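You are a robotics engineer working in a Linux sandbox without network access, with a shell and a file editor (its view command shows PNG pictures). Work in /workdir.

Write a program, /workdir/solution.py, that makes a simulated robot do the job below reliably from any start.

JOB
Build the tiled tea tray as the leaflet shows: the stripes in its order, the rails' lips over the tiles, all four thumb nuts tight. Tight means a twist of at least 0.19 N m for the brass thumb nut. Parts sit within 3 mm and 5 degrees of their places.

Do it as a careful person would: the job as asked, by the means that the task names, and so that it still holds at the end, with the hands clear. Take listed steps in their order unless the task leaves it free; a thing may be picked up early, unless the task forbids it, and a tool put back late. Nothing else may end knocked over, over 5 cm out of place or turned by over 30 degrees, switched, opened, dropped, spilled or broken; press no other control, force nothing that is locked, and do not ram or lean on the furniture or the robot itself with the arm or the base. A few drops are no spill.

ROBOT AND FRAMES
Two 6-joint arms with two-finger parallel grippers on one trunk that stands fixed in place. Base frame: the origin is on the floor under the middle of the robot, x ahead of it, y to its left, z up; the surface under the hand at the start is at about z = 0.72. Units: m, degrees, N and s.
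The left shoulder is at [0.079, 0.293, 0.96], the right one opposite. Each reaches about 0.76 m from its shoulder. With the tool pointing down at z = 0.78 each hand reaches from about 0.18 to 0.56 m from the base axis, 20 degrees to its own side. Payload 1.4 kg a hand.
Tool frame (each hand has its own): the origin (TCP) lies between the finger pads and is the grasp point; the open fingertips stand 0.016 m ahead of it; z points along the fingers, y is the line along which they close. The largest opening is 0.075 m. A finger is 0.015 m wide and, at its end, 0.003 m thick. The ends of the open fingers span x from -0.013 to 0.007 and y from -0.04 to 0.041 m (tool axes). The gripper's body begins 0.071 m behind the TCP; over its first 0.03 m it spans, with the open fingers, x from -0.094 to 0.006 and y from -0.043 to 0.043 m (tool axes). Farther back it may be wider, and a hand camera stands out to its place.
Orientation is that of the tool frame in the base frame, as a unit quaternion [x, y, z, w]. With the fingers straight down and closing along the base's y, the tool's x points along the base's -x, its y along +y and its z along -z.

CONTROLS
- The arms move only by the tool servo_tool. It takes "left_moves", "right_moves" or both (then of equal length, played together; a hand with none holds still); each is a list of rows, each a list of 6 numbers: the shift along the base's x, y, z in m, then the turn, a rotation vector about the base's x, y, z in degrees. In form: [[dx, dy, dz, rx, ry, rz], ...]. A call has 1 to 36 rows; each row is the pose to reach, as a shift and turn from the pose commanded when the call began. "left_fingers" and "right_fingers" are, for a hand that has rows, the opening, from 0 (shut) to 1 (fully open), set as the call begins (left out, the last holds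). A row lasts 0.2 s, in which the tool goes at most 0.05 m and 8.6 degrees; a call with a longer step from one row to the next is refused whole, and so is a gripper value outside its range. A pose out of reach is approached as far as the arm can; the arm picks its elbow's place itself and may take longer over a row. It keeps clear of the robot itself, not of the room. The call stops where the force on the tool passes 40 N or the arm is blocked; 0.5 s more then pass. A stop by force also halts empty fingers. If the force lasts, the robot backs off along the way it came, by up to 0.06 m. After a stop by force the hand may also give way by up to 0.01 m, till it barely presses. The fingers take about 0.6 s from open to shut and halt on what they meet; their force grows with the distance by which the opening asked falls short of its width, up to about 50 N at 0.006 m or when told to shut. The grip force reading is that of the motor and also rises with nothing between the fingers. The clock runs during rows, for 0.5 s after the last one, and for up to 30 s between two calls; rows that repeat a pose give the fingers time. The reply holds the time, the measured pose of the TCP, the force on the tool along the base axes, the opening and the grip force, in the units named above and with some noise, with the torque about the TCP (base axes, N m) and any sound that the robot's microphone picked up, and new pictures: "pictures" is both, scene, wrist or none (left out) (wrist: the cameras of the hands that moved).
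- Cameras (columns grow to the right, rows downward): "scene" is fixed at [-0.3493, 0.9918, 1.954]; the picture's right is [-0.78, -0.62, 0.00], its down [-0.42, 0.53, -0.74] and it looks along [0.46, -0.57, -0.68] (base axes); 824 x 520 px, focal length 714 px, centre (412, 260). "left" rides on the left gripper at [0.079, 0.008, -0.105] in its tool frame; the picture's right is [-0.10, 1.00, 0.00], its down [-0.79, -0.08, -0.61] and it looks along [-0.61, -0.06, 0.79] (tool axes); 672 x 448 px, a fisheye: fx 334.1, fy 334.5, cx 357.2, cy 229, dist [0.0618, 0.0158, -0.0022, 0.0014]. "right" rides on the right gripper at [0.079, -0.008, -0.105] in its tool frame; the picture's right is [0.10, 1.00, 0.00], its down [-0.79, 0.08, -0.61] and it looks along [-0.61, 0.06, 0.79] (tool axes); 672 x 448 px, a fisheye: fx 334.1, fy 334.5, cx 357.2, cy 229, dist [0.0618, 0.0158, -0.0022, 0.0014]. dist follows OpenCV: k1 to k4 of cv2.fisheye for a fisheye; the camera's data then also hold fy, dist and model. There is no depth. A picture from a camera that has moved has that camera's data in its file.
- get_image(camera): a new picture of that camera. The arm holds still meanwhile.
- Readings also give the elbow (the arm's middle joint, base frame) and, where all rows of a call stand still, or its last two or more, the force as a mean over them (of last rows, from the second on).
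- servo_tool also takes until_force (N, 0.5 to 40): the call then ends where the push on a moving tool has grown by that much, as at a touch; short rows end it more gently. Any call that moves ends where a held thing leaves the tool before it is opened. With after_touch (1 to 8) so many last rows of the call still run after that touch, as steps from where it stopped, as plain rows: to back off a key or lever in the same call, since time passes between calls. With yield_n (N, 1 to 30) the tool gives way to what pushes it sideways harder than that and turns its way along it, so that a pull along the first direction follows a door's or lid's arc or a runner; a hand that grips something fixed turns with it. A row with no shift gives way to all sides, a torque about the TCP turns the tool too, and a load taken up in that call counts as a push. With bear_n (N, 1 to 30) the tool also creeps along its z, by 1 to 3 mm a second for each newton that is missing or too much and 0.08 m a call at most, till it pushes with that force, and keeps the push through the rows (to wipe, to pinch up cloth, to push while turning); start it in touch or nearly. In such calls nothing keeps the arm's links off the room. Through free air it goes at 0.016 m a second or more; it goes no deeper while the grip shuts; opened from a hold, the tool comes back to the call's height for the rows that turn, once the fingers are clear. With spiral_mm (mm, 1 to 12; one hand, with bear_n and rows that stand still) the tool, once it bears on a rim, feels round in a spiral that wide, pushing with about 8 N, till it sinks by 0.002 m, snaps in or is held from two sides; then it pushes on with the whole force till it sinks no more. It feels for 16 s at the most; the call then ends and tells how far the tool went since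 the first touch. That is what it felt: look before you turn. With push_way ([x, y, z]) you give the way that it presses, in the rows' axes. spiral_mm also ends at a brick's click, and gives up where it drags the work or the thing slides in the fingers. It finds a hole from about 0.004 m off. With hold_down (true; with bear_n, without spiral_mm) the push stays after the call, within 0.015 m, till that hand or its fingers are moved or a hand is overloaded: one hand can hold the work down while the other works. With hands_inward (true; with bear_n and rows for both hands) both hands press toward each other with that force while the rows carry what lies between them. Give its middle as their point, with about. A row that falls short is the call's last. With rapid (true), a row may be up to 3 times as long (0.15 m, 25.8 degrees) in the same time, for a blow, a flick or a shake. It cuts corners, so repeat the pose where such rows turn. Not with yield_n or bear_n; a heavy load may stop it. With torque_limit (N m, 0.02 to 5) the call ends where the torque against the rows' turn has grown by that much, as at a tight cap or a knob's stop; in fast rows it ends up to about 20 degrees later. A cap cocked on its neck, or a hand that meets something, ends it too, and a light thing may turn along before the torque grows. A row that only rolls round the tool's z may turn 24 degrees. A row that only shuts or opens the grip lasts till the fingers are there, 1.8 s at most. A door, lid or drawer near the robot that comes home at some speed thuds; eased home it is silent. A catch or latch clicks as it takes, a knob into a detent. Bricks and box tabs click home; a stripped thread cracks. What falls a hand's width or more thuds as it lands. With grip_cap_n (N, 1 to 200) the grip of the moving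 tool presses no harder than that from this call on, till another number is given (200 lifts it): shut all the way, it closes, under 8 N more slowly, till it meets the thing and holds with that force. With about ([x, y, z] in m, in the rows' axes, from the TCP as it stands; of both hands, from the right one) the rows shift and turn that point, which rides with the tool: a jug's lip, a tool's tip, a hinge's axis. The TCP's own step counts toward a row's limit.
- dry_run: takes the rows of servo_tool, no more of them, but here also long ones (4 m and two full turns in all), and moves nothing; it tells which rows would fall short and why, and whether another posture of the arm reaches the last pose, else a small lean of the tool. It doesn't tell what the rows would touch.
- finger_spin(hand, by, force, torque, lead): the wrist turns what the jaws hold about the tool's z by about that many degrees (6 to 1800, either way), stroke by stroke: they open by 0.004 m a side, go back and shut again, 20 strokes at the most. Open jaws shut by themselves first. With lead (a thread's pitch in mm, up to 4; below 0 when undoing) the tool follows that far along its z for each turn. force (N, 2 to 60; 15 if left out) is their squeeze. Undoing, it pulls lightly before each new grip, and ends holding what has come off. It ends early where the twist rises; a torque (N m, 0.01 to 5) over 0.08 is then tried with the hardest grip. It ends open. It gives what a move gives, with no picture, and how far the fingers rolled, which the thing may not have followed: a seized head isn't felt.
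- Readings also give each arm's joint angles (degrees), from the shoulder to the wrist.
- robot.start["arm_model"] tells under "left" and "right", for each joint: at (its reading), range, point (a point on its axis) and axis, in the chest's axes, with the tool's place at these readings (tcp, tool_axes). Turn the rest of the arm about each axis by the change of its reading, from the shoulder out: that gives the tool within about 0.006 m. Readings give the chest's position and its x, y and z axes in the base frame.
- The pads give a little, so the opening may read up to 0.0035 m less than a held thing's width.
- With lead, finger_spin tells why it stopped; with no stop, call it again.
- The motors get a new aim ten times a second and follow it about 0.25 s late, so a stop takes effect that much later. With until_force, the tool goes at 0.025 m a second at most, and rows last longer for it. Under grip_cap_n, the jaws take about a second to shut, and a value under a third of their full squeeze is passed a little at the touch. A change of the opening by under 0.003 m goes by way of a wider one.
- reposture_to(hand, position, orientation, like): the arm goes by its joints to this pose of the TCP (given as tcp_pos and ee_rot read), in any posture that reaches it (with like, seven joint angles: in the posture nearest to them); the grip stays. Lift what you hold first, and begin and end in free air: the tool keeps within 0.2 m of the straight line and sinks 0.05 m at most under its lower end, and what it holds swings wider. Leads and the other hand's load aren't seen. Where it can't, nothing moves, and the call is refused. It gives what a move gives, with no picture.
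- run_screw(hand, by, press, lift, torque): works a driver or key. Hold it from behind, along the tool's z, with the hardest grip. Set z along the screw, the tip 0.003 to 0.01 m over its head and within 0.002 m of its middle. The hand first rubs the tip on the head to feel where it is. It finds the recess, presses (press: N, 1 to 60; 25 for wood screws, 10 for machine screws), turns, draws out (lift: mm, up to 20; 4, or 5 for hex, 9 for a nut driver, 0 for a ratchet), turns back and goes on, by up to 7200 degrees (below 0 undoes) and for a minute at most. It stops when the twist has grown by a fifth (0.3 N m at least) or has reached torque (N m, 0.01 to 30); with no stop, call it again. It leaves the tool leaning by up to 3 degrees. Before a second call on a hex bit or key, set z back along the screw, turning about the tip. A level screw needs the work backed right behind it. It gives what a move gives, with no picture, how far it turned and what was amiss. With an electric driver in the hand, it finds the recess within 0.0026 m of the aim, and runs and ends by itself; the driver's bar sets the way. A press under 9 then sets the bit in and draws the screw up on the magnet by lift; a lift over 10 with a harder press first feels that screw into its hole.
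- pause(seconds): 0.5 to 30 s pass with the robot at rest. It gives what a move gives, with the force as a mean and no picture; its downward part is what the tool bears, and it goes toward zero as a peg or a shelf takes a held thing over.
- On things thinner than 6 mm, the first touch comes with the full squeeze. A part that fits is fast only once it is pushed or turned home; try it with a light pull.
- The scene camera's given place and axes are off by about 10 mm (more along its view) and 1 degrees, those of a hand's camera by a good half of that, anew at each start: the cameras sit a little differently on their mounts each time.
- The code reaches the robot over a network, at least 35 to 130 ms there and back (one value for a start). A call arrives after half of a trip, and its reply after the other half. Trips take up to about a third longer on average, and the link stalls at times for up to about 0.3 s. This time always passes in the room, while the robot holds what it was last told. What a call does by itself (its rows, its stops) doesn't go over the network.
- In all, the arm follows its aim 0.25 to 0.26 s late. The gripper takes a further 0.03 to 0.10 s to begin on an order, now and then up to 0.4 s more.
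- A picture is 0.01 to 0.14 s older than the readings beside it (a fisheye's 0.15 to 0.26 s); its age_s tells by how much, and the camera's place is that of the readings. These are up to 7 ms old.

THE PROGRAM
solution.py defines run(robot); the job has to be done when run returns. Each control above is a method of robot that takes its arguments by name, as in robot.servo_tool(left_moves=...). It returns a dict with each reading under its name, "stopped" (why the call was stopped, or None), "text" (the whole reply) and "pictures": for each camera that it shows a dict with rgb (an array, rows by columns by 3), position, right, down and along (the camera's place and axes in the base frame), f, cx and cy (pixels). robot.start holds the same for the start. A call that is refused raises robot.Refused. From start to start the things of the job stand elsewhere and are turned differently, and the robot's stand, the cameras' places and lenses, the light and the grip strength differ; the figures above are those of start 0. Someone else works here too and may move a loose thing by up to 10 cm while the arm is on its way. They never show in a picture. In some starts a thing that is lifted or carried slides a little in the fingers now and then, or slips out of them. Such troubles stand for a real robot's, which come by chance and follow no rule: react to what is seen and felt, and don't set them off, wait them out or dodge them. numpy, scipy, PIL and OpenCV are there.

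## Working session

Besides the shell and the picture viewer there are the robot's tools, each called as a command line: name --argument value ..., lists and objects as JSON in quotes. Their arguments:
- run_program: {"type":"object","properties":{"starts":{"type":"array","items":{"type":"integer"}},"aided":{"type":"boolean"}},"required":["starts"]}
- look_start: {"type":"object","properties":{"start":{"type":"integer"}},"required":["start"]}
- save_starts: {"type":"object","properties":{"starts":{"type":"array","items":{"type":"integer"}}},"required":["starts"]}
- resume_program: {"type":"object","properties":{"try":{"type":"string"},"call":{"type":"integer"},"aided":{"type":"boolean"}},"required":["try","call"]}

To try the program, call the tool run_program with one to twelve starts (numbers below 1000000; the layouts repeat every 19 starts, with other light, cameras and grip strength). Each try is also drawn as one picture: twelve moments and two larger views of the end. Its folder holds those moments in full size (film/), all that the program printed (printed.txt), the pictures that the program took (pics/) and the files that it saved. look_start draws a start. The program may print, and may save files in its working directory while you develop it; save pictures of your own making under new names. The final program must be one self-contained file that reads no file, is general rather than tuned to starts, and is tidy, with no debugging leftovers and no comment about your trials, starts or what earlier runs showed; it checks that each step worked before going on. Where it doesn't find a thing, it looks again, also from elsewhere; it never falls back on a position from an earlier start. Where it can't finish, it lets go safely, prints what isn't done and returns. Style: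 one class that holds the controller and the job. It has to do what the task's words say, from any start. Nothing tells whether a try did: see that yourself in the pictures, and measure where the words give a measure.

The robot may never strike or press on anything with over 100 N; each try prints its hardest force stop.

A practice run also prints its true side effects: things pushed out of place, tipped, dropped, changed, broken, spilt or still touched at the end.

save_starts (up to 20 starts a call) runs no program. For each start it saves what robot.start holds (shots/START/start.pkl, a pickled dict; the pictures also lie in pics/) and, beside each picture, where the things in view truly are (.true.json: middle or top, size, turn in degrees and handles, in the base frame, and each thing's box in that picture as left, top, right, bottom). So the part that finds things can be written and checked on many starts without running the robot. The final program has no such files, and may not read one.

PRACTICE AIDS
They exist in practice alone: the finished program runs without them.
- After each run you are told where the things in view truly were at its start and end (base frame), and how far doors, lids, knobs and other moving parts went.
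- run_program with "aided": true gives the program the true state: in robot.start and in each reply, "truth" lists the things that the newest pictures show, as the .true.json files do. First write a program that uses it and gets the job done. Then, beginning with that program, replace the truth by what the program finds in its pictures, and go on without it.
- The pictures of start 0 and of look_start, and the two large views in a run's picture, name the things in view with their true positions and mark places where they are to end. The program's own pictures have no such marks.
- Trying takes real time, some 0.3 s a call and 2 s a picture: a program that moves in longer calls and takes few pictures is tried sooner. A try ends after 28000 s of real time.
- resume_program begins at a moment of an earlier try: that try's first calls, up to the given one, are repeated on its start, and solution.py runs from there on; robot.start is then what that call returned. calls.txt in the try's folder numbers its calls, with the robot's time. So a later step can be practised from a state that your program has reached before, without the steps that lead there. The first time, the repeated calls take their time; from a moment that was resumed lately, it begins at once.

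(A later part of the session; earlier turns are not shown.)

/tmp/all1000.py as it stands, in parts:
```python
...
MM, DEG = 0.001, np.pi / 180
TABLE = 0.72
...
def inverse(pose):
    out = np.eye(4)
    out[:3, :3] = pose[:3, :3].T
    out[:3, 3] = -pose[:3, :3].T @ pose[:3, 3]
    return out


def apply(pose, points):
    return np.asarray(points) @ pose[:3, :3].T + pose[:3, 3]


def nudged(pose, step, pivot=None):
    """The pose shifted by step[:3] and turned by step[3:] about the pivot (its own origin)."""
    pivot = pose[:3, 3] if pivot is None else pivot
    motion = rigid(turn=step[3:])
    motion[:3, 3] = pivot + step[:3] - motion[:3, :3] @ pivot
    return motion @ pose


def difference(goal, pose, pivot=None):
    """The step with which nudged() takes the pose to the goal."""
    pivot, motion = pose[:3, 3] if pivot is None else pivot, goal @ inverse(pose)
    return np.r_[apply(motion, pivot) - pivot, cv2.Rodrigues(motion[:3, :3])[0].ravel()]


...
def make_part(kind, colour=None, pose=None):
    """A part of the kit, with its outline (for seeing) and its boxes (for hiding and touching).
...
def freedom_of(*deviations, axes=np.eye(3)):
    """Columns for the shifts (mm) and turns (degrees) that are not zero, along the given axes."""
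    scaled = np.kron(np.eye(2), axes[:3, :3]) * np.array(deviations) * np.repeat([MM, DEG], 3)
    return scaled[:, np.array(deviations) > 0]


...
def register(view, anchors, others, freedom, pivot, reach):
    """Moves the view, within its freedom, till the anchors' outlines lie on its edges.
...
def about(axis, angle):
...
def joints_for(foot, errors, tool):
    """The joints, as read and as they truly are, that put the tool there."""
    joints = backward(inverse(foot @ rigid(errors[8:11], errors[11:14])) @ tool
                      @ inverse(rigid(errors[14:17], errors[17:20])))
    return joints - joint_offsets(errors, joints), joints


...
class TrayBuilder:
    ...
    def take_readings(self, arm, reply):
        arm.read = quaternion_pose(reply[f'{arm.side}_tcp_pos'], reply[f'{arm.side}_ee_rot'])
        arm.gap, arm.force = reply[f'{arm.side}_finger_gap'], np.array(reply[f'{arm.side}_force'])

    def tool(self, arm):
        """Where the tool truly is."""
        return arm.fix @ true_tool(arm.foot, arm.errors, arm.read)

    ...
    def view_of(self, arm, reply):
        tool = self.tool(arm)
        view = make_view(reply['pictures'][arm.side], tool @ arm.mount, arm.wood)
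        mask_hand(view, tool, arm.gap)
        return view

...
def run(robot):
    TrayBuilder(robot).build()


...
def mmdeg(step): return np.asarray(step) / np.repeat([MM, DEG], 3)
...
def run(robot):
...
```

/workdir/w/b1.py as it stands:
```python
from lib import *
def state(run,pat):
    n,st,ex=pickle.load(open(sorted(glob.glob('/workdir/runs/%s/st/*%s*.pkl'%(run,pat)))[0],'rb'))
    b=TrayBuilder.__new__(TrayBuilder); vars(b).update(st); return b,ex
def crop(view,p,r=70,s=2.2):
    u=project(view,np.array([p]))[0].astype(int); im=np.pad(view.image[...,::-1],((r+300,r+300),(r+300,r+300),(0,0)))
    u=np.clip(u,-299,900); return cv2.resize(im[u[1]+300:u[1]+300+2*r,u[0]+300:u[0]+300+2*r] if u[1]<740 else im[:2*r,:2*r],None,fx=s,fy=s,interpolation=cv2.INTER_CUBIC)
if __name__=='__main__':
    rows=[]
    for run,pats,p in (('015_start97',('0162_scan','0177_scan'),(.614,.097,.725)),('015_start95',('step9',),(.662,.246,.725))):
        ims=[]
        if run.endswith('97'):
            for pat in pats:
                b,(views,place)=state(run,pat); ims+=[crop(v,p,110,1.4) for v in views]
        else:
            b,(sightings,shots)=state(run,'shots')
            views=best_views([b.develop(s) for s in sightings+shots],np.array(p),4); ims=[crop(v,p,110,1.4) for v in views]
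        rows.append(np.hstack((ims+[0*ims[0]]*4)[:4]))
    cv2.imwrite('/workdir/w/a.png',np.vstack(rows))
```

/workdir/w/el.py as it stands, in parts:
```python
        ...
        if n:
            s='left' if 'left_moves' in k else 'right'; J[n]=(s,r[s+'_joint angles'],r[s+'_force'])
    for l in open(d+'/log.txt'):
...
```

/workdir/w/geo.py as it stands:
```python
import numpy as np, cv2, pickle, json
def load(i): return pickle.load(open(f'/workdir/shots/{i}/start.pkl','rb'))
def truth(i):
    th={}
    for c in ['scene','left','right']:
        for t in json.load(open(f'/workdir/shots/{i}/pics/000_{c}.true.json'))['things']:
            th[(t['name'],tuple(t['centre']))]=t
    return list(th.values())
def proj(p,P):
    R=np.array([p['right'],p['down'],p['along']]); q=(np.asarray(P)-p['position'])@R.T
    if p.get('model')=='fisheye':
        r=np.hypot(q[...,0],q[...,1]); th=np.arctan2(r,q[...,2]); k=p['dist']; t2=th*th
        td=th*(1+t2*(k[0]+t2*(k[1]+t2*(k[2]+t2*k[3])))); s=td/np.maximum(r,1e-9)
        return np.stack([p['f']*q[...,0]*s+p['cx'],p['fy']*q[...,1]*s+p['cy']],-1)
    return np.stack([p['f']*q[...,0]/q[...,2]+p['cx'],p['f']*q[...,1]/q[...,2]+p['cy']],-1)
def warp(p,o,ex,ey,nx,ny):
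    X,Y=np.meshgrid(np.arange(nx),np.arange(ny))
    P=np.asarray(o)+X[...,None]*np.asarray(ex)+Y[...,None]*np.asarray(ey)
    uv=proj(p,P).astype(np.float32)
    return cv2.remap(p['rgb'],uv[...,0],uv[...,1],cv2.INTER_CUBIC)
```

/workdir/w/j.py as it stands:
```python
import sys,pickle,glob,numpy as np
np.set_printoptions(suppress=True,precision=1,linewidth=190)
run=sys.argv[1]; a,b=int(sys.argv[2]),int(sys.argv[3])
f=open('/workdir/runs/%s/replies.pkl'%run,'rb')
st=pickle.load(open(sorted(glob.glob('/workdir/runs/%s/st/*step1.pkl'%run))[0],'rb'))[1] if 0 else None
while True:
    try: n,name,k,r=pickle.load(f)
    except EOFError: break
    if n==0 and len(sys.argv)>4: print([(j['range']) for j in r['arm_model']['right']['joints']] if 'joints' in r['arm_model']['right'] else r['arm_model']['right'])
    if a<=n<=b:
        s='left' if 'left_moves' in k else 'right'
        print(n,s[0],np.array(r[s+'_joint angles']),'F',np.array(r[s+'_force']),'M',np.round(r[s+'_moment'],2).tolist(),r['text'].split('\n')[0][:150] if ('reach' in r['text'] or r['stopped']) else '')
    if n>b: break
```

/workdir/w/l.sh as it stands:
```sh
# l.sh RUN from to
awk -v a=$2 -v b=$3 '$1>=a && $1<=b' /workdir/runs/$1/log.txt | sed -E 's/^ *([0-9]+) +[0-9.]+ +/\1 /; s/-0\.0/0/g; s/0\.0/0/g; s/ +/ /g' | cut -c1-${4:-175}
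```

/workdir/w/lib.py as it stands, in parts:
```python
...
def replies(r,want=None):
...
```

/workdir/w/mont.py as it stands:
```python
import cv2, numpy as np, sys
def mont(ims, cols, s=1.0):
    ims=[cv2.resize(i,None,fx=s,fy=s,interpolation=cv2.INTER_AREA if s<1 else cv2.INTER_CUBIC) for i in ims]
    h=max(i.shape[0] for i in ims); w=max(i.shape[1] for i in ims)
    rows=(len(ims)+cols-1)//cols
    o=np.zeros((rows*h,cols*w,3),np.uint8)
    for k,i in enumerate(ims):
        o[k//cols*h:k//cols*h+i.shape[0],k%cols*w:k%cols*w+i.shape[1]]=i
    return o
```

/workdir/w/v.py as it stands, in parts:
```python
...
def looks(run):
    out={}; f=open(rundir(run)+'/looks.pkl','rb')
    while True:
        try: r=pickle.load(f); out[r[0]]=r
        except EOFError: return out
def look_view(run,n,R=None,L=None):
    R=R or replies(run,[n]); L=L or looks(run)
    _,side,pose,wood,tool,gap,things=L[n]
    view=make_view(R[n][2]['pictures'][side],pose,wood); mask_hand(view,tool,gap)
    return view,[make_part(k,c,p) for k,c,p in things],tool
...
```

View /workdir/w/a.png

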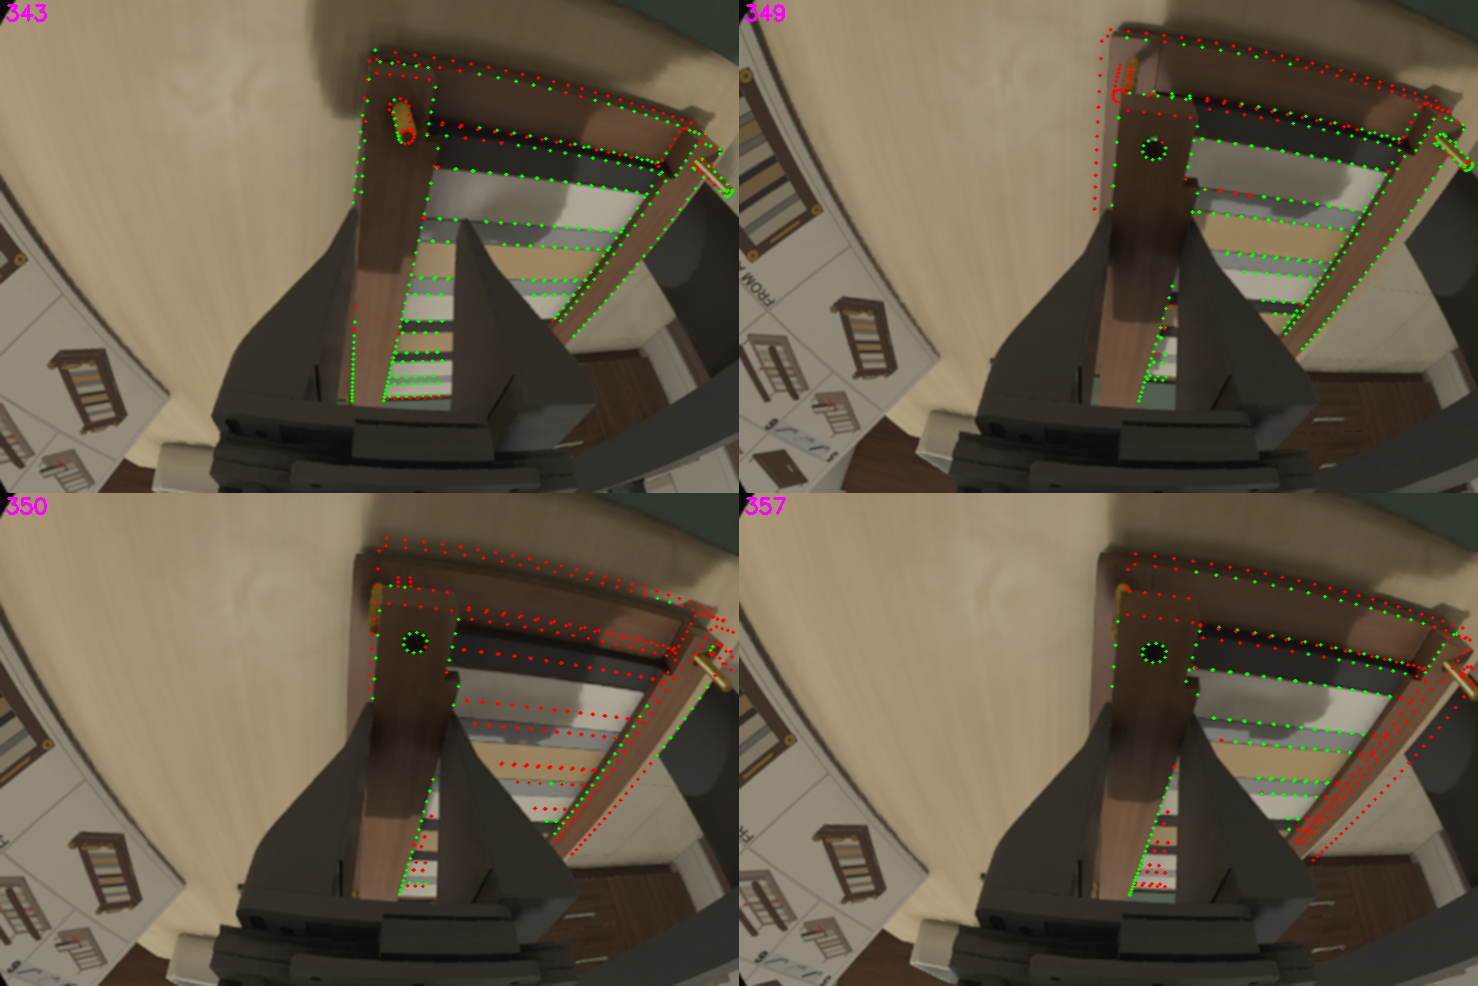

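```bash
cd /workdir && bash w/l.sh 015_start105 325 500 150 | grep -v "^[0-9]* \. \|^[0-9]* look\|^[0-9]* firm\|line_up" | head -60;  bash w/l.sh 015_start105 596 620 170
```

```text
326 THREAD end 0.52 [-0.2 0.8 0 0 0 0]
331 INSPECT rail 0.71 [-0.3 0.5 0.3 0.2 0.1 0.1]
331 STEP 16 the left bar
333 PLAN bar [594.7 -396.0 728.0 0.5] right cost 1.59 off -64.41 rot [0 -16.0 0] spot None
337 gripped bar gap 22.30 of 23.00
342 PECK bar aim [0 0 0] at [-0.9 -0.1 -10.1 -0.2 0.6 -0.1] ends [-9.3 -11.0] [ True True]
343 PECK bar aim [0 0 0] at [-0.5 0.5 -16.2 -0.1 0.4 -0.1] ends [-15.6 -16.9] [ True True]
346 THREAD end 0.68 [-0.3 0.1 0 0 0 -0.1]
351 board slid [4.8 0 0 0 0 0.3]
351 INSPECT bar 0.50 [-4.0 0 0.7 -0.1 -0.7 0]
351 TROUBLE the bar is not seated
354 board slid [4.1 1.8 0 0 0 -0.4]
354 TROUBLE the bar is not where it was
357 board slid [-7.5 -2.7 0 0 0 -0.1]
358 scan [477.7 109.6 720] missing [('bar', None), ('nut', None)]
361 scan [418.5 -376.5 720] missing [('bar', None)]
363 scan [687.8 -134.0 720] missing [('bar', None)]
365 scan [696.8 -333.8 720] missing [('bar', None)]
367 scan [543.4 -480.9 720] missing [('bar', None)]
369 scan [556.1 -320.2 720] missing [('bar', None)]
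371 scan [417.1 -126.3 720] missing [('bar', None)]
374 scan [388.5 282.8 720] missing [('bar', None)]
376 scan [678.7 65.8 720] missing [('bar', None)]
378 scan [669.6 265.6 720] missing [('bar', None)]
380 scan [503.4 398.2 720] missing [('bar', None)]
382 scan [530.6 239.2 720] missing [('bar', None)]
384 scan [409.9 33.5 720] missing []
385 PLAN bar [469.9 107.5 747.0 2.4] left cost 0.11 off -200 rot [0 0 0] spot None
388 gripped bar gap 22.00 of 23.00
397 PECK bar aim [0 0 0] at [0 0.7 -7.6 0 0.2 -0.1] ends [-7.4 -7.9] [ True True]
398 PECK bar aim [0 0 0] at [0 0.7 -14.9 0 0.2 0.1] ends [-14.6 -15.1] [ True True]
401 THREAD end 0.74 [0.5 0.2 0 0 0 0]
404 wide register 0.20 0.62
404 board slid [10.5 -6.7 0 0 0 0.4]
405 board slid [-3.5 7.3 0 0 0 -0.8]
405 INSPECT bar 0.31 [-0.6 0.6 1.7 0.2 -0.3 0.2]
405 TROUBLE the bar is not seated
408 board slid [-6.6 -1.2 0 0 0 0.2]
409 scan [475.3 108.7 720] missing [('bar', None)]
412 scan [414.7 -377.6 720] missing [('bar', None)]
414 scan [685.5 -137.0 720] missing [('bar', None)]
416 scan [693.3 -336.8 720] missing [('bar', None)]
418 scan [538.8 -482.9 720] missing [('bar', None)]
420 scan [552.6 -322.2 720] missing [('bar', None)]
422 scan [415.0 -127.4 720] missing [('bar', None)]
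425 scan [389.1 281.9 720] missing [('bar', None)]
427 scan [677.8 62.9 720] missing []
428 PLAN bar [471.2 107.6 747.0 2.4] left cost 0.11 off -200 rot [0 0 0] spot None
431 gripped bar gap 22.20 of 23.00
436 PECK bar aim [0 0 0] at [1.6 0.2 -0.1 -0.7 -0.2 0.1] ends [-0.4 0.2] [False False]
442 PECK bar aim [-1.0 -0.1 0.1] at [-1.3 1.0 -9.0 0.1 -0.4 -0.1] ends [-9.6 -8.4] [ True True]
443 PECK bar aim [-1.0 -0.1 0.1] at [-0.6 1.3 -14.6 -0.1 0.1 0.1] ends [-14.5 -14.7] [ True True]
446 THREAD end 0.67 [-0.1 0.9 0 0 0 -0.1]
449 wide register 0.20 0.60
449 board slid [8.8 -9.3 0 0 0 0.9]
450 INSPECT bar 0.23 [-1.6 2.4 0.3 -0.1 -0.8 0.1]
450 TROUBLE the bar is not seated
453 wide register 0.43 0.59
453 board slid [-8.3 8.3 0 0 0 -0.7]
454 scan [475.9 101.3 720] missing []
596 . l [559.8 99.8 803.1 -28.8] lag [0 0.5 0.5 0.3 0.3 0.3] F [5.4 -1.4 -0.6] Mz 03 G 54 gap 24.3 PIC 
596 firm [0.1 -0.1 0 0 -0.1 0.1] fix [0.6 2.5 0.4 -0.1 0.2 0.3] share 0.66 held 0.72 [3.2 2.7 20.9] [-5.9 16.0 44.8]
596 line_up [1.0 0.3 0.3 0 -0.7 0.3]
597 . l [560.1 99.1 802.9 -28.9] lag [-0.1 0.3 0.6 0.2 0.4 0.2] F [9.2 -3.5 -1.0] Mz 04 G 54 gap 24.3 PIC 
597 firm [0.1 -0.5 0.3 0.2 0 0] fix [0.8 2.0 0.7 0.1 0.2 0.3] share 0.65 held 0.71 [3.1 2.7 20.8] [-5.8 16.1 44.8]
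597 line_up [-0.5 0.3 0.3 0.1 -0.4 0]
598 . l [560.8 99.8 797.6 -28.7] lag [1.1 0 7.0 0.3 -0.1 0.2] F [-4.6 2.9 5.2] Mz 04 G 54 gap 24.3 PIC 
598 firm [-0.3 -1.4 1.0 -0.3 -0.1 -0.2] fix [0.4 0.6 1.7 -0.2 0.1 0] share 0.66 held 0.72 [3.1 2.6 20.8] [-5.8 16.1 44.8]
598 PECK nut aim [0 0 0] at [-1.4 0 0.1 -0.1 0 -0.1] ends [0.1] [False]
599 . l [561.3 100.2 803.8 -28.0] lag [1.2 -1.4 2.4 0 0.1 0.3] F [-9.6 4.7 0.1] Mz 02 G 54 gap 24.3 PIC 
599 firm [-1.0 0.1 -1.2 0.2 0 0.2] fix [-0.6 0.7 0.6 0 0.1 0.2] share 0.64 held 0.71 [3.1 2.7 21.0] [-6.0 15.6 44.7]
599 line_up [-1.1 0.5 1.1 0.1 0.3 0.4]
600 . l [561.9 100.7 804.0 -28.4] lag [1.7 -1.8 3.5 0 0.1 0.3] F [-5.6 1.8 -0.3] Mz 04 G 54 gap 24.3 PIC 
600 firm [0.4 -0.4 0.5 -0.1 0 -0.1] fix [-0.1 0.3 1.1 -0.1 0.2 0.1] share 0.65 held 0.71 [3.2 2.6 20.9] [-5.9 16.0 44.8]
600 line_up [-1.1 -0.5 1.9 0.1 -0.4 0]
601 . l [559.7 102.2 799.5 -28.4] lag [0.2 -1.2 0.5 0.3 0.3 0.3] F [5.8 -2.0 -0.2] Mz 01 G 55 gap 24.3 PIC 
601 firm [-0.5 -0.1 -0.5 0 0 0] fix [-0.6 0.2 0.5 -0.1 0.2 0] share 0.64 held 0.71 [3.2 2.8 20.9] [-5.9 16.0 44.8]
601 line_up [0.9 1.5 -3.2 0.1 -0.4 0]
602 . l [561.0 102.4 801.9 -28.3] lag [0.2 -0.8 0.3 0.3 0.3 0.3] F [-0.1 0.7 -2.1] Mz 00 G 54 gap 24.3 PIC 
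602 firm [0.1 0.1 -0.1 0 0 0.1] fix [-0.5 0.3 0.5 -0.1 0.2 0.1] share 0.65 held 0.72 [3.2 2.7 20.9] [-5.9 16.0 44.8]
602 line_up [0.6 0.1 -0.9 0.1 -0.1 0.1]
603 . l [562.4 101.5 793.9 -28.2] lag [1.5 -0.4 3.1 0 -0.2 0.2] F [-0.8 0 1.1] Mz 01 G 54 gap 24.3 PIC 
603 firm [0.6 0.2 0.6 -0.1 -0.1 -0.1] fix [0.1 0.5 1.1 -0.2 0.1 0] share 0.66 held 0.73 [3.2 2.7 20.9] [-5.9 16.0 44.8]
603 PECK nut aim [0.4 0 0.4] at [-0.3 -1.8 -4.4 -0.2 0.1 0.4] ends [-4.4] [ True]
604 . l [562.5 101.3 793.6 -28.4] lag [1.6 -0.6 2.8 0.3 0 0.1] F [1.4 -0.6 -0.6] Mz 00 G 0 gap 36.3 
604 STROKE left 15 17
605 . l [560.4 100.3 810.7 -22.4] lag [0 -0.3 3.2 0.2 0.3 0] F [1.7 -0.1 0.9] Mz 04 G 0 gap 36.3 PIC 
605 look [0.8 1.2 -0.6 -0.1 0 0.3] fix [0.8 1.8 0.5 -0.2 0.1 0.3] share 0.65
605 NUT 0.75 [0.3 -0.2 8.0]
606 . l [560.8 98.5 794.2 -22.4] lag [1.5 -0.8 2.6 0 0.1 0.3] F [1.0 -0.2 0.8] Mz 00 G 0 gap 36.3 
607 . l [566.1 92.7 791.8 58.7] lag [5.8 -2.2 1.3 -0.7 -1.1 0.2] F [-10.1 4.9 0.2] Mz 02 G 0 gap 33.3 PIC 
607 wide register 0.24 0.29
607 TROUBLE the board is not where it was
608 . l [562.8 94.2 792.5 58.6] lag [2.5 -0.7 2.0 -0.3 0 0.4] F [-7.1 2.9 -0.1] Mz 01 G 0 gap 41.3 
609 . l [573.4 88.8 800.3 59.8] lag [0 0 0 0 0 0] F [-5.9 1.9 -5.6] Mz 06 G 0 gap 41.3 stopped in row 4 (left hand): the force on the tool passed its limit at 40 N (the r
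609 TROUBLE the left hand was stopped
610 . l [571.7 90 802.6 59.8] lag [-1.7 1.2 2.3 0.1 0.2 0] F [6.9 -3.4 0.1] Mz 02 G 0 gap 49.3 
611 . l [563.4 93.0 833.0 59.8] lag [1.2 -1.3 4.7 -0.1 -0.4 0] F [5.2 -1.9 0.1] Mz 00 G 0 gap 49.3 
612 . l [278.6 490.7 956.0 40.1] lag [2.5 0.7 5.5 -0.1 -0.3 -0.2] F [3.1 3.2 1.1] Mz 05 G 0 gap 49.3 
613 . r [423.1 -30.7 928.8 -5.6] lag [-0.8 0.3 -0.9 0.1 -0.2 0.1] F [-0.9 -0.6 0.1] Mz 02 G 0 gap 36.6 PIC 
614 . r [452.8 -99.1 928.0 64.6] lag [1.0 0 -1.0 0 -0.2 -0.1] F [1.0 1.0 0.5] Mz 01 G 0 gap 36.6 PIC 
614 board again [-1.8 -0.3 0 0 0 -0.3]
614 STROKE left 15 17
615 . r [266.2 -488.3 948.3 -43.8] lag [0.8 1.2 -1.9 0.1 -0.2 0.2] F [0.9 -1.4 1.3] Mz 02 G 0 gap 36.6 
616 . l [559.0 101.4 814.0 -22.3] lag [-0.3 0.8 6.0 -0.4 0.1 0] F [1.6 -0.5 0.8] Mz 03 G 0 gap 36.3 PIC 
616 look [-0.4 -0.5 0.4 -0.1 0.2 -0.2] fix [-0.4 -0.5 0.4 -0.1 0.2 -0.2] share 0.65
616 NUT 0.75 [0.3 -0.2 8.0]
617 . l [558.8 101.7 793.0 -22.3] lag [-0.7 0.6 1.4 -0.1 0.1 -0.1] F [-2.3 1.6 0.2] Mz 00 G 0 gap 36.3 
618 . l [562.8 96.4 792.5 58.4] lag [2.4 -0.3 2.0 -0.5 -0.8 -0.5] F [-9.6 3.3 1.0] Mz 01 G 0 gap 33.3 PIC 
618 wide register 0.37 0.51
618 board slid [4.8 -1.3 0 0 0 0]
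618 look [-0.9 0.6 -3.6 0.4 0.8 0.2] fix [-1.3 0 -3.1 0.3 0.9 0] share 0.37
618 NUT 0.74 [-0.3 -0.3 7.9]
619 . l [581.6 94.5 804.3 -103.9] lag [0 0 0 0 0 0] F [-11.1 3.5 -3.1] Mz 02 G 15 gap 24.6 stopped in row 12 (left hand): the torque grew by the amount asked; the command
620 . l [568.5 92.0 795.4 59.1] lag [3.2 -2.9 1.0 -0.8 -0.7 0.2] F [-9.6 4.4 -0.9] Mz 01 G 0 gap 33.5 PIC 
620 wide register 0.26 0.33
620 TROUBLE the board is not where it was
```

```bash
cd /workdir && python w/j.py 015_start105 348 351;python w/j.py 015_start105 402 405; python w/j.py 015_start105 605 609; python w/j.py 015_start105 618 620; cat > w/n3.py <<'E'
from lib import *
from b1 import state
for s in range(95,107):
    b,_=state('015_start%d'%s,'step1.')  if False else state('015_start%d'%s,'step2')
    print(s,*[(a.side[0],np.round(a.errors[:8]/DEG,1).tolist(),np.round(a.errors[20:]/DEG,1).tolist()) for a in b.workers])
E
cd w; python n3.py; cd ..; python w/v.py 015_start105 351 404 607 618 -s 1.1 -c 2
```

```text
348 l [ 32.6  29.5   0.   96.7  40.2  82.5 -33. ] F [-3.4  1.4  0.4] M [0.02, 0.03, 0.02] 
349 l [30.2 32.3  0.  93.  41.1 95.7 33.1] F [ 0.9 -0.2  0.1] M [0.01, 0.0, -0.03] 
350 l [ 24.1  65.1   0.   34.   66.8  82.7 -33.3] F [-7.9  3.  -1.5] M [-0.04, -0.05, 0.04] 
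351 l [21.8 67.4  0.  29.  69.8 95.8 33. ] F [-7.8  2.9 -1.3] M [-0.03, -0.03, -0.01] 
402 l [ 32.7  30.2   0.   96.3  39.8  82.7 -32.7] F [ 1.9 -1.2 -0.5] M [0.04, 0.01, 0.02] 
403 l [30.2 32.3  0.  92.8 41.  95.6 32.9] F [-1.7  2.1  0. ] M [-0.06, 0.03, 0.0] 
404 l [ 24.   66.7   0.   30.6  68.8  82.8 -33.4] F [-9.5  4.  -0.7] M [0.01, -0.06, 0.02] 
405 l [21.5 56.2  0.  50.1 57.9 95.1 33. ] F [-1.4  1.1 -0.4] M [-0.01, 0.01, -0.05] 
605 l [21.6 62.4  0.  48.1 51.1 89.4 -0.7] F [ 1.7 -0.1  0.9] M [0.02, 0.02, 0.04] 
606 l [21.8 63.4  0.  50.  48.  89.4 -0.6] F [ 1.  -0.2  0.8] M [-0.02, 0.0, 0.0] 
607 l [ 22.   72.2   0.   32.6  67.9 103.7  79.3] F [-10.1   4.9   0.2] M [-0.07, -0.01, -0.02] 
608 l [ 22.   73.    0.   30.7  70.2 103.8  79.3] F [-7.1  2.9 -0.1] M [-0.03, -0.02, 0.01] 
609 l [ 22.   74.8   0.   25.4  71.3 103.3  80. ] F [-5.9  1.9 -5.6] M [0.05, 0.07, -0.06] t: 1651.8
618 l [ 21.8  69.9   0.   36.9  65.9 103.7  78.8] F [-9.6  3.3  1. ] M [-0.04, -0.04, -0.01] 
619 l [ 21.   71.3   0.   31.8  66.2  73.8 -80.1] F [-11.1   3.5  -3.1] M [-0.03, -0.13, -0.02] t: 1692.9
620 l [ 21.8  71.7   0.   32.8  67.4 103.2  79.2] F [-9.6  4.4 -0.9] M [-0.1, -0.08, -0.01] 
95 ('l', [0.1, 0.3, 0.3, -0.2, -1.9, -1.7, 0.3, -0.0], [0.2, 0.2]) ('r', [-0.1, 0.3, -0.0, 0.8, -0.9, 0.2, 0.3, -0.0], [0.5, -0.3])
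96 ('r', [-0.6, 0.3, 0.3, -0.5, 2.1, 2.9, 0.2, 0.1], [0.5, 0.1])
97 ('l', [-0.3, 0.7, 0.2, -2.2, 2.4, -0.1, 0.2, 0.0], [0.3, 0.1]) ('r', [-0.2, 0.7, -0.2, 1.5, 1.4, -5.3, 0.6, 0.1], [0.4, 0.2])
98 ('l', [-0.8, 0.5, 0.4, -0.8, 1.5, 0.3, 0.3, 0.0], [0.2, 0.1]) ('r', [0.4, -0.3, -0.9, 3.7, -2.1, -0.2, 0.8, 0.1], [0.5, 0.1])
99 ('l', [-2.1, 0.0, 0.2, 0.7, -0.1, -2.9, 0.2, 0.0], [0.3, 0.3]) ('r', [-2.0, 0.4, -0.5, 4.8, -0.0, 3.7, 1.2, 0.1], [0.6, 0.2])
100 ('l', [-1.0, 0.7, 0.1, -1.8, -0.0, -1.2, 0.2, 0.0], [0.2, -0.0]) ('r', [-0.3, 0.2, 0.3, 0.1, -1.7, 0.4, 0.4, 0.0], [0.3, 0.1])
101 ('l', [-0.7, -0.4, -0.3, -3.5, -0.5, 4.7, 0.2, -0.0], [0.4, 0.2]) ('r', [-0.4, 0.1, 0.2, -2.1, -0.5, -1.3, 0.5, 0.1], [0.4, 0.2])
102 ('l', [-0.9, 0.3, 0.1, -1.5, 0.4, 0.1, 0.2, 0.1], [0.2, 0.1]) ('r', [-1.4, 0.4, 0.2, 2.3, 1.0, 5.2, 0.5, 0.1], [0.4, 0.1])
103 ('l', [1.0, 0.2, 0.2, 0.1, -0.0, -0.5, 0.4, -0.0], [0.4, 0.0]) ('r', [0.7, 0.7, -0.2, -1.8, 0.5, -2.9, 0.4, 0.1], [0.4, 0.1])
104 ('l', [-1.2, 0.6, 0.2, -1.0, 2.2, -3.3, 0.4, 0.0], [0.2, 0.1]) ('r', [-0.2, 0.1, -0.8, 5.0, -1.2, -0.7, 0.9, 0.1], [0.6, 0.1])
105 ('l', [0.9, 0.7, -1.0, 4.6, 0.3, 0.8, 0.9, 0.0], [0.4, 0.1]) ('r', [0.5, -0.0, -0.1, 1.9, 0.0, 1.4, 0.6, 0.1], [0.5, 0.2])
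106 ('l', [1.1, 1.1, -0.0, 0.6, 0.4, 2.0, 0.3, 0.0], [0.1, 0.0]) ('r', [1.4, -0.4, 0.0, -2.6, -0.4, 0.1, 0.5, 0.2], [0.6, 0.1])
```

View /workdir/w/a.png

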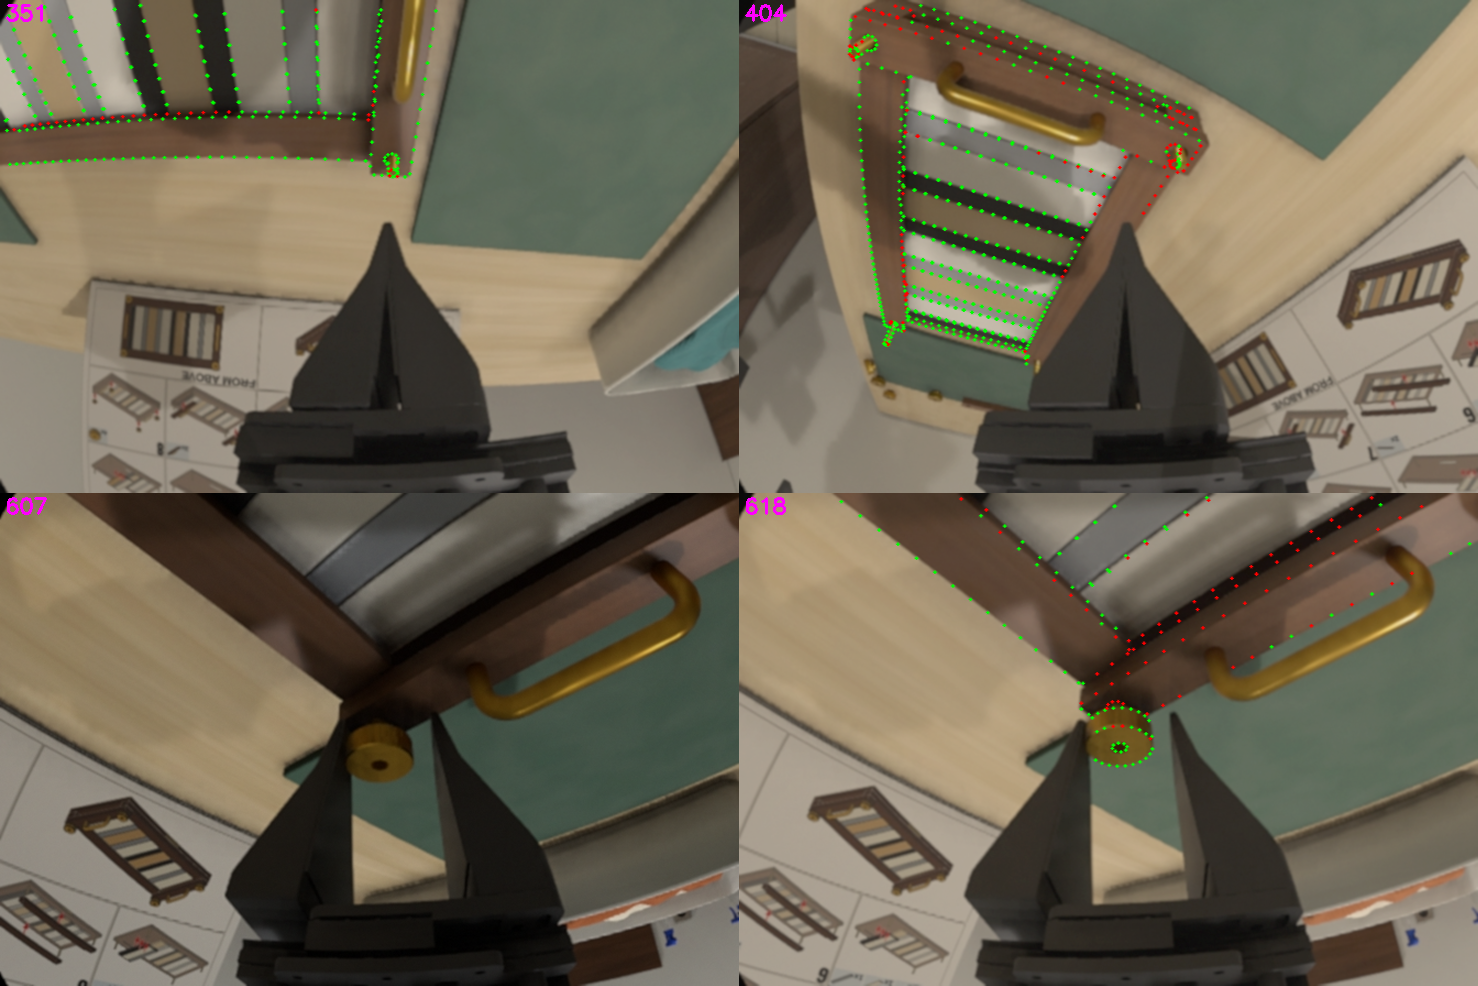

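```bash
cd /workdir/w && cat > n4.py <<'E'
from lib import *
from b1 import state
from v import looks
def analyse(run,calls,ref):
    b,_=state(run,'step2'); L=looks(run); R=replies(run,calls)
    things=[make_part(k,c,p) for k,c,p in L[ref][6]]; board=things[0]
    on=[t for t in things if (np.abs(apply(inverse(board.pose),t.pose[:3,3])[:2])<(.17,.1)).all()]
    for n in calls:
        rep=R[n][2]; side=list(rep['pictures'])[0]; arm=b.arms[side]; b.take_readings(arm,rep); arm.fix=np.eye(4)
        best=(0,None)
        rng=np.random.default_rng(0)
        for k in range(14):
            view=b.view_of(arm,rep); tool=b.tool(arm); pivot=np.r_[tool[:2,3],TABLE+.02]
            if k: view.pose=nudged(view.pose,freedom_of(6,6,4,.6,.6,.4)@rng.normal(size=6),pivot)
            for fr,reach in ((freedom_of(3,3,3,.6,.6,.5),14),(freedom_of(3,3,3,1,1,1),5)):
                s=register(view,on,on,fr,pivot,reach)
            if s and s>best[0]: best=(s,view.pose)
        true=best[1]@inverse(arm.mount); j=np.array(rep[side+'_joint angles'])
        d=(joints_for(arm.foot,arm.errors,true)[0]-joints_for(arm.foot,arm.errors,tool)[0])/DEG
        az=about(2,-j[0]*DEG*(-1 if side=='left' else 1))[:3,:3]; e=mmdeg(difference(true,tool))
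        print(run[-3:],n,side[0],j[[1,3,4,5,6]],'share %.2f'%best[0],'rad/tan/z',np.round(az@e[:3],1),'rot',np.round(az@e[3:],1),'joints',np.round(d,1),'age',rep['pictures'][side].get('age_s'),flush=True)
analyse('015_start105',[349,350,351,404,405,449],349)
analyse('015_start105',[605,607,618,620],605)
E
OMP_NUM_THREADS=1 python n4.py
```

```text
105 349 l [32.3 93.  41.1 95.7 33.1] share 0.76 rad/tan/z [-1.  -1.3  1.5] rot [-0.1  0.2 -0.1] joints [-0.1 -0.2 -0.1  0.4 -0.1  0.1] age 0.164
105 350 l [ 65.1  34.   66.8  82.7 -33.3] share 0.65 rad/tan/z [-2.7 -0.4 -0.3] rot [ 0. -0.  0.] joints [-0.  -1.8  3.5 -1.8  0.   0.1] age 0.169
105 351 l [67.4 29.  69.8 95.8 33. ] share 0.72 rad/tan/z [-3.6 -0.6 -1.8] rot [-0.7  0.3 -0.3] joints [ 0.2 -1.8  4.  -1.8 -0.8 -0.3] age 0.16
105 404 l [ 66.7  30.6  68.8  82.8 -33.4] share 0.64 rad/tan/z [-10.3  -0.4  -7.6] rot [ 0.1  2.2 -0.1] joints [-0.1 -1.4  4.4 -0.8  0.1 -0. ] age 0.173
105 405 l [56.2 50.1 57.9 95.1 33. ] share 0.72 rad/tan/z [ 2.2  0.4 -1.6] rot [-0.8  0.4 -0.4] joints [ 0.3  1.5 -2.4  1.3 -0.9 -0.5] age 0.171
105 449 l [ 66.9  30.4  69.   82.8 -33.5] share 0.64 rad/tan/z [-10.9  -2.1 -10.1] rot [-0.1  2.1 -0.1] joints [-0.2 -1.9  6.1 -2.  -0.   0.1] age 0.181
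105 605 l [62.4 48.1 51.1 89.4 -0.7] share 0.70 rad/tan/z [0.2 2.  0.6] rot [-0.2 -0.   0.3] joints [ 0.3  0.1 -0.2  0.2 -0.2  0.1] age 0.189
105 607 l [ 72.2  32.6  67.9 103.7  79.3] share 0.56 rad/tan/z [-9.9  1.4 -9.6] rot [0.4 1.3 0.7] joints [ 0.  -2.2  6.5 -2.8  0.5  0.7] age 0.174
105 618 l [ 69.9  36.9  65.9 103.7  78.8] share 0.58 rad/tan/z [-4.6  1.4 -4. ] rot [0.8 0.6 0.8] joints [-0.1 -0.8  2.4 -0.8  0.9  0.9] age 0.184
105 620 l [ 71.7  32.8  67.4 103.2  79.2] share 0.56 rad/tan/z [-12.3   1.2  -7.9] rot [0.7 0.8 1.4] joints [-0.1 -4.4 10.5 -4.8  0.8  1.5] age 0.187
```

```bash
cd /workdir && bash w/l.sh 015_start96 205 300 150 | grep -v "^[0-9]* \. \|^[0-9]* firm\|line_up\|^[0-9]* look.*share [0-9.None]*$" | head -40; grep -n "missing" runs/015_start96/log.txt | head -3; bash w/l.sh 015_start105 492 503 170 | grep -v "^[0-9]* \. "; bash w/l.sh 015_start101 255 275 150 | grep -v "^[0-9]* \. \|^[0-9]* firm"
```

```text
209 gripped tile-white gap 29.40 of 300
211 look [-0.4 -0.5 -0.1 0.2 0.2 0.2] fix [-0.4 -0.5 -0.1 0.2 0.2 0.2] share 0.78 held 0.11 [25.8 3.3 20.9] [-10.6 31.2 11.2]
214 look [-0.5 -0.8 -0.2 0 0 -0.2] fix [-0.9 -1.3 -0.3 0.2 0.2 0.1] share 0.73 focus 0.19 [368.9 -371.6 740 -164.9] tilt 00
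214 RAKE tile-grey [743.0 -161.5 728.0 -44.9] ease 13.27 [734.5 -172.0 728.0 -33.0] [728.4 -184.0 728.0 -21.1]
214 PUSH tile-grey right [709.6 -117.0 738.0] [-0.7 -0.7 0] 25.00 cost 4.72
215 look [-1.2 1.7 -1.0 0.1 0 0.1] fix [-1.2 1.7 -1.0 0.1 0 0.1] share 0.37 focus 07 [743.9 -161.7 728.0 -45.0] tilt 00
222 scan [734.5 -172.0 720] missing [('nut', None)]
223 look [-0.7 1.7 -0.4 0.2 -0.1 0.1] fix [-0.7 1.7 -0.4 0.2 -0.1 0.1] share 0.74 focus 0.81 [692.0 -78.1 725.3 153.8] tilt 10.69
223 PLAN tile-grey [692.0 -78.1 725.3 153.8] right cost 9.98 off -69.26 rot [18.2 -37.9 8.5] spot [369.6 -417.0 740 14.9]
225 gripped tile-grey gap 14.60 of 16.00
227 look [0.4 -0.8 -0.5 0 0 0.1] fix [0.4 -0.8 -0.5 0 0 0.1] share 0.68 held 00 [69.6 5.5 19.2] [-18.2 37.4 8.5]
230 look [-1.0 -0.8 -0.1 0.1 0 -0.1] fix [-0.6 -1.6 -0.6 0.1 0 0.1] share 0.69 focus 0.35 [363.6 -418.4 740 -164.8] tilt 00
231 look [1.6 0.4 0.2 0.4 0.3 0] fix [1.0 -1.2 -0.4 0.5 0.3 0] share 0.74 focus 0.20 [364.9 -418.5 740 -164.2] tilt 00
231 TROUBLE the tile is not where it was
235 scan [364.9 -418.5 720] missing [('tile', 'grey'), ('nut', None)]
237 scan [539.7 -84.8 720] missing [('tile', 'grey'), ('nut', None)]
239 scan [574.6 -445.5 720] missing [('tile', 'grey'), ('nut', None)]
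241 scan [716.2 -304.2 720] missing [('tile', 'grey'), ('nut', None)]
243 scan [702.3 -92.1 720] missing [('tile', 'grey'), ('nut', None)]
245 scan [603.1 -219.2 720] missing [('tile', 'grey'), ('nut', None)]
247 scan [369.7 -268.5 720] missing [('tile', 'grey'), ('nut', None)]
249 scan [72.4 -551.0 720] missing [('tile', 'grey'), ('nut', None)]
251 scan [433.0 -586.7 720] missing [('nut', None)]
252 look [1.6 -0.5 -0.6 0.2 -0.1 0.1] fix [1.6 -0.5 -0.6 0.2 -0.1 0.1] share 0.74 focus 0.37 [411.4 -382.5 740.2 26.3] tilt 0.26
252 PLAN tile-grey [411.4 -382.5 740.2 26.3] right cost 2.33 off -600 rot [7.0 0 0] spot [355.5 -332.1 740 14.9]
255 gripped tile-grey gap 15.30 of 16.00
257 look [1.2 -1.6 0.1 0.2 0.1 -0.2] fix [1.2 -1.6 0.1 0.2 0.1 -0.2] share 0.63 held 00 [-58.8 -2.0 20.2] [7.0 -0.1 0]
260 look [-0.2 0.1 -0.1 0 0.1 0] fix [1.0 -1.6 0 0.2 0.1 -0.2] share 0.66 focus 0.30 [351.0 -333.7 740 14.5] tilt 00
261 look [0.2 1.9 0.3 0.1 0 0.3] fix [1.2 0.2 0.2 0.3 0.1 0.1] share 0.70 focus 0.28 [354.0 -333.1 740 14.3] tilt 00
261 TROUBLE the tile is not where it was
265 scan [354.0 -333.1 720] missing [('tile', 'grey'), ('nut', None)]
267 scan [539.7 -84.8 720] missing [('tile', 'grey'), ('nut', None)]
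269 scan [574.6 -445.5 720] missing [('tile', 'grey'), ('nut', None)]
271 scan [716.2 -304.2 720] missing [('tile', 'grey'), ('nut', None)]
273 scan [702.3 -92.1 720] missing [('tile', 'grey'), ('nut', None)]
275 scan [603.1 -219.2 720] missing [('tile', 'grey'), ('nut', None)]
277 scan [369.7 -268.5 720] missing [('tile', 'grey'), ('nut', None)]
279 scan [72.4 -551.0 720] missing [('tile', 'grey')]
281 scan [433.0 -586.7 720] missing []
281 TROUBLE the tile is out of reach
52:  20   78.8 stock 20 missing []
53:  20   78.8 stock 20 missing []
54:  20   78.8 stock 19 missing [('nut', None)]
494 gripped nut gap 24.30 of 25.60
496 look [-0.1 0.7 -0.3 0 -0.1 0.3] fix [-0.1 0.7 -0.3 0 -0.1 0.3] share 0.75 held 0.43 [5.0 0.2 19.4] [0 7.0 0]
499 look [-0.2 -0.3 -0.4 -0.1 0.1 -0.1] fix [-0.3 0.4 -0.7 -0.1 0 0.2] share 0.73 focus 0.22 [444.8 -18.8 739.5 33.4] tilt 16.18
500 look [0.4 0.1 0.1 -0.1 0.2 0.1] fix [0.1 0.5 -0.6 -0.2 0.1 0.4] share 0.72 focus 0.32 [444.8 -18.5 739.3 33.5] tilt 16.12
500 TROUBLE the nut is not where it was
503 look [1.4 -1.3 0.5 0 0.2 -0.2] fix [1.6 -0.8 -0.1 -0.1 0.3 0.1] share 0.72
255 look [0.5 -1.0 -1.0 0.2 -0.1 0] fix [0.5 -1.0 -1.0 0.2 -0.1 0] share 0.70 focus 0.78 [441.7 -238.4 728.0 -0.4] tilt 00
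255 PLAN rail [441.7 -238.4 728.0 -0.4] right cost 0.29 off -105.00 rot [0 0 0] spot None
257 gripped rail gap 27.40 of 28.00
259 look [-0.4 -0.7 -0.5 0.1 0.1 0] fix [-0.4 -0.7 -0.5 0.1 0.1 0] share 0.60 held 0.69 [-106.5 2.7 25.8] [0 0.4 -0.1]
260 line_up [1.5 -0.1 0.3 -0.2 0 -0.2]
261 line_up [-1.3 1.5 -1.4 0.1 0.5 0.3]
262 line_up [0.4 -0.8 1.2 0 0 0.2]
263 line_up [-0.7 0.3 -1.2 0.2 0.2 -0.1]
264 PECK rail aim [0 0 0] at [-1.0 0.7 -7.7 0.1 0.4 -0.1] ends [-6.7 -8.7] [ True True]
265 PECK rail aim [0 0 0] at [-1.3 0.9 -23.8 0.1 1.1 -0.1] ends [-21.0 -26.6] [ True True]
268 look [-0.3 1.5 -0.7 0 0.2 0.2] fix [-0.6 -0.1 -1.6 0.3 0.3 0.1] share 0.67 focus 0.51 [466.2 -15.2 733.0 89.3] tilt 00
268 THREAD end 0.51 [1.2 0.2 0 0 0 -0.1]
269 look [1.6 -0.8 0.5 0 0 0.2] fix [1.2 -1.0 -1.2 0.3 0.3 0.2] share 0.74
270 look [-0.5 -0.9 0.2 -0.1 -0.1 -0.4] fix [0.7 -1.9 -0.8 0.2 0.2 -0.2] share 0.72
272 look [-0.4 -0.2 -0.1 -0.2 0 0.2] fix [-0.4 -0.2 -0.1 -0.2 0 0.2] share 0.69
273 look [1.8 -0.8 -0.5 -0.1 0.1 -0.1] fix [1.4 -0.9 -0.5 -0.3 0.1 0.1] share 0.67
273 INSPECT rail 0.64 [-0.4 -0.4 3.4 2.8 1.0 0]
273 TROUBLE the rail is not seated
```

```bash
cd /workdir && python w/v.py 015_start96 211:150,60,400,330 215:150,60,400,330 223:150,60,400,330 227:150,60,400,330 231:150,60,400,330 252:150,60,400,330 015_start105 496:150,60,400,330 500:150,60,400,330 -s 1.1 -c 4; bash w/l.sh 015_start105 489 499 150 | grep -v "^[0-9]* \. " | head -5;  bash w/l.sh 015_start96 200 209 170 | grep -v "^[0-9]* \. "
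```

```text
489 look [0.3 -1.9 -0.1 0 -0.3 -0.1] fix [2.0 -0.6 0.2 0.1 0 0.2] share 0.72
489 INSPECT bar 0.67 [-1.1 -0.3 0.8 -0.4 -0.1 0.3]
489 STEP 18 nut 1
490 look [-0.4 -0.5 -1.7 0.2 0.1 0] fix [-0.4 -0.5 -1.7 0.2 0.1 0] share 0.61 focus 0.37 [344.7 -421.7 723.4 0.4] tilt 16.37
491 look [0.4 -0.5 -0.6 -0.1 0 -0.2] fix [0 -1.0 -2.3 0.1 0.1 -0.1] share 0.69 focus 0.58 [344.4 -422.1 724.4 0.4] tilt 16.52
202 look [-0.4 -0.7 0.4 0 -0.1 -0.1] fix [-0.4 -0.7 0.4 0 -0.1 -0.1] share 0.85
203 look [0.7 -0.3 -0.4 -0.1 0.3 0] fix [0.3 -0.9 0 -0.1 0.2 -0.1] share 0.82
203 scan [654.0 -130 720] missing [('nut', None)]
204 look [0.5 -1.5 -1.1 0.4 0.1 0.2] fix [0.5 -1.5 -1.1 0.4 0.1 0.2] share 0.62 focus 0.85 [657.9 -129.5 728.0 134.1] tilt 00
204 PLAN tile-white [657.9 -129.5 728.0 134.1] right cost 6.16 off -27.83 rot [10.7 -30.9 11.7] spot [362.5 -374.5 740 14.9]
209 gripped tile-white gap 29.40 of 300
```

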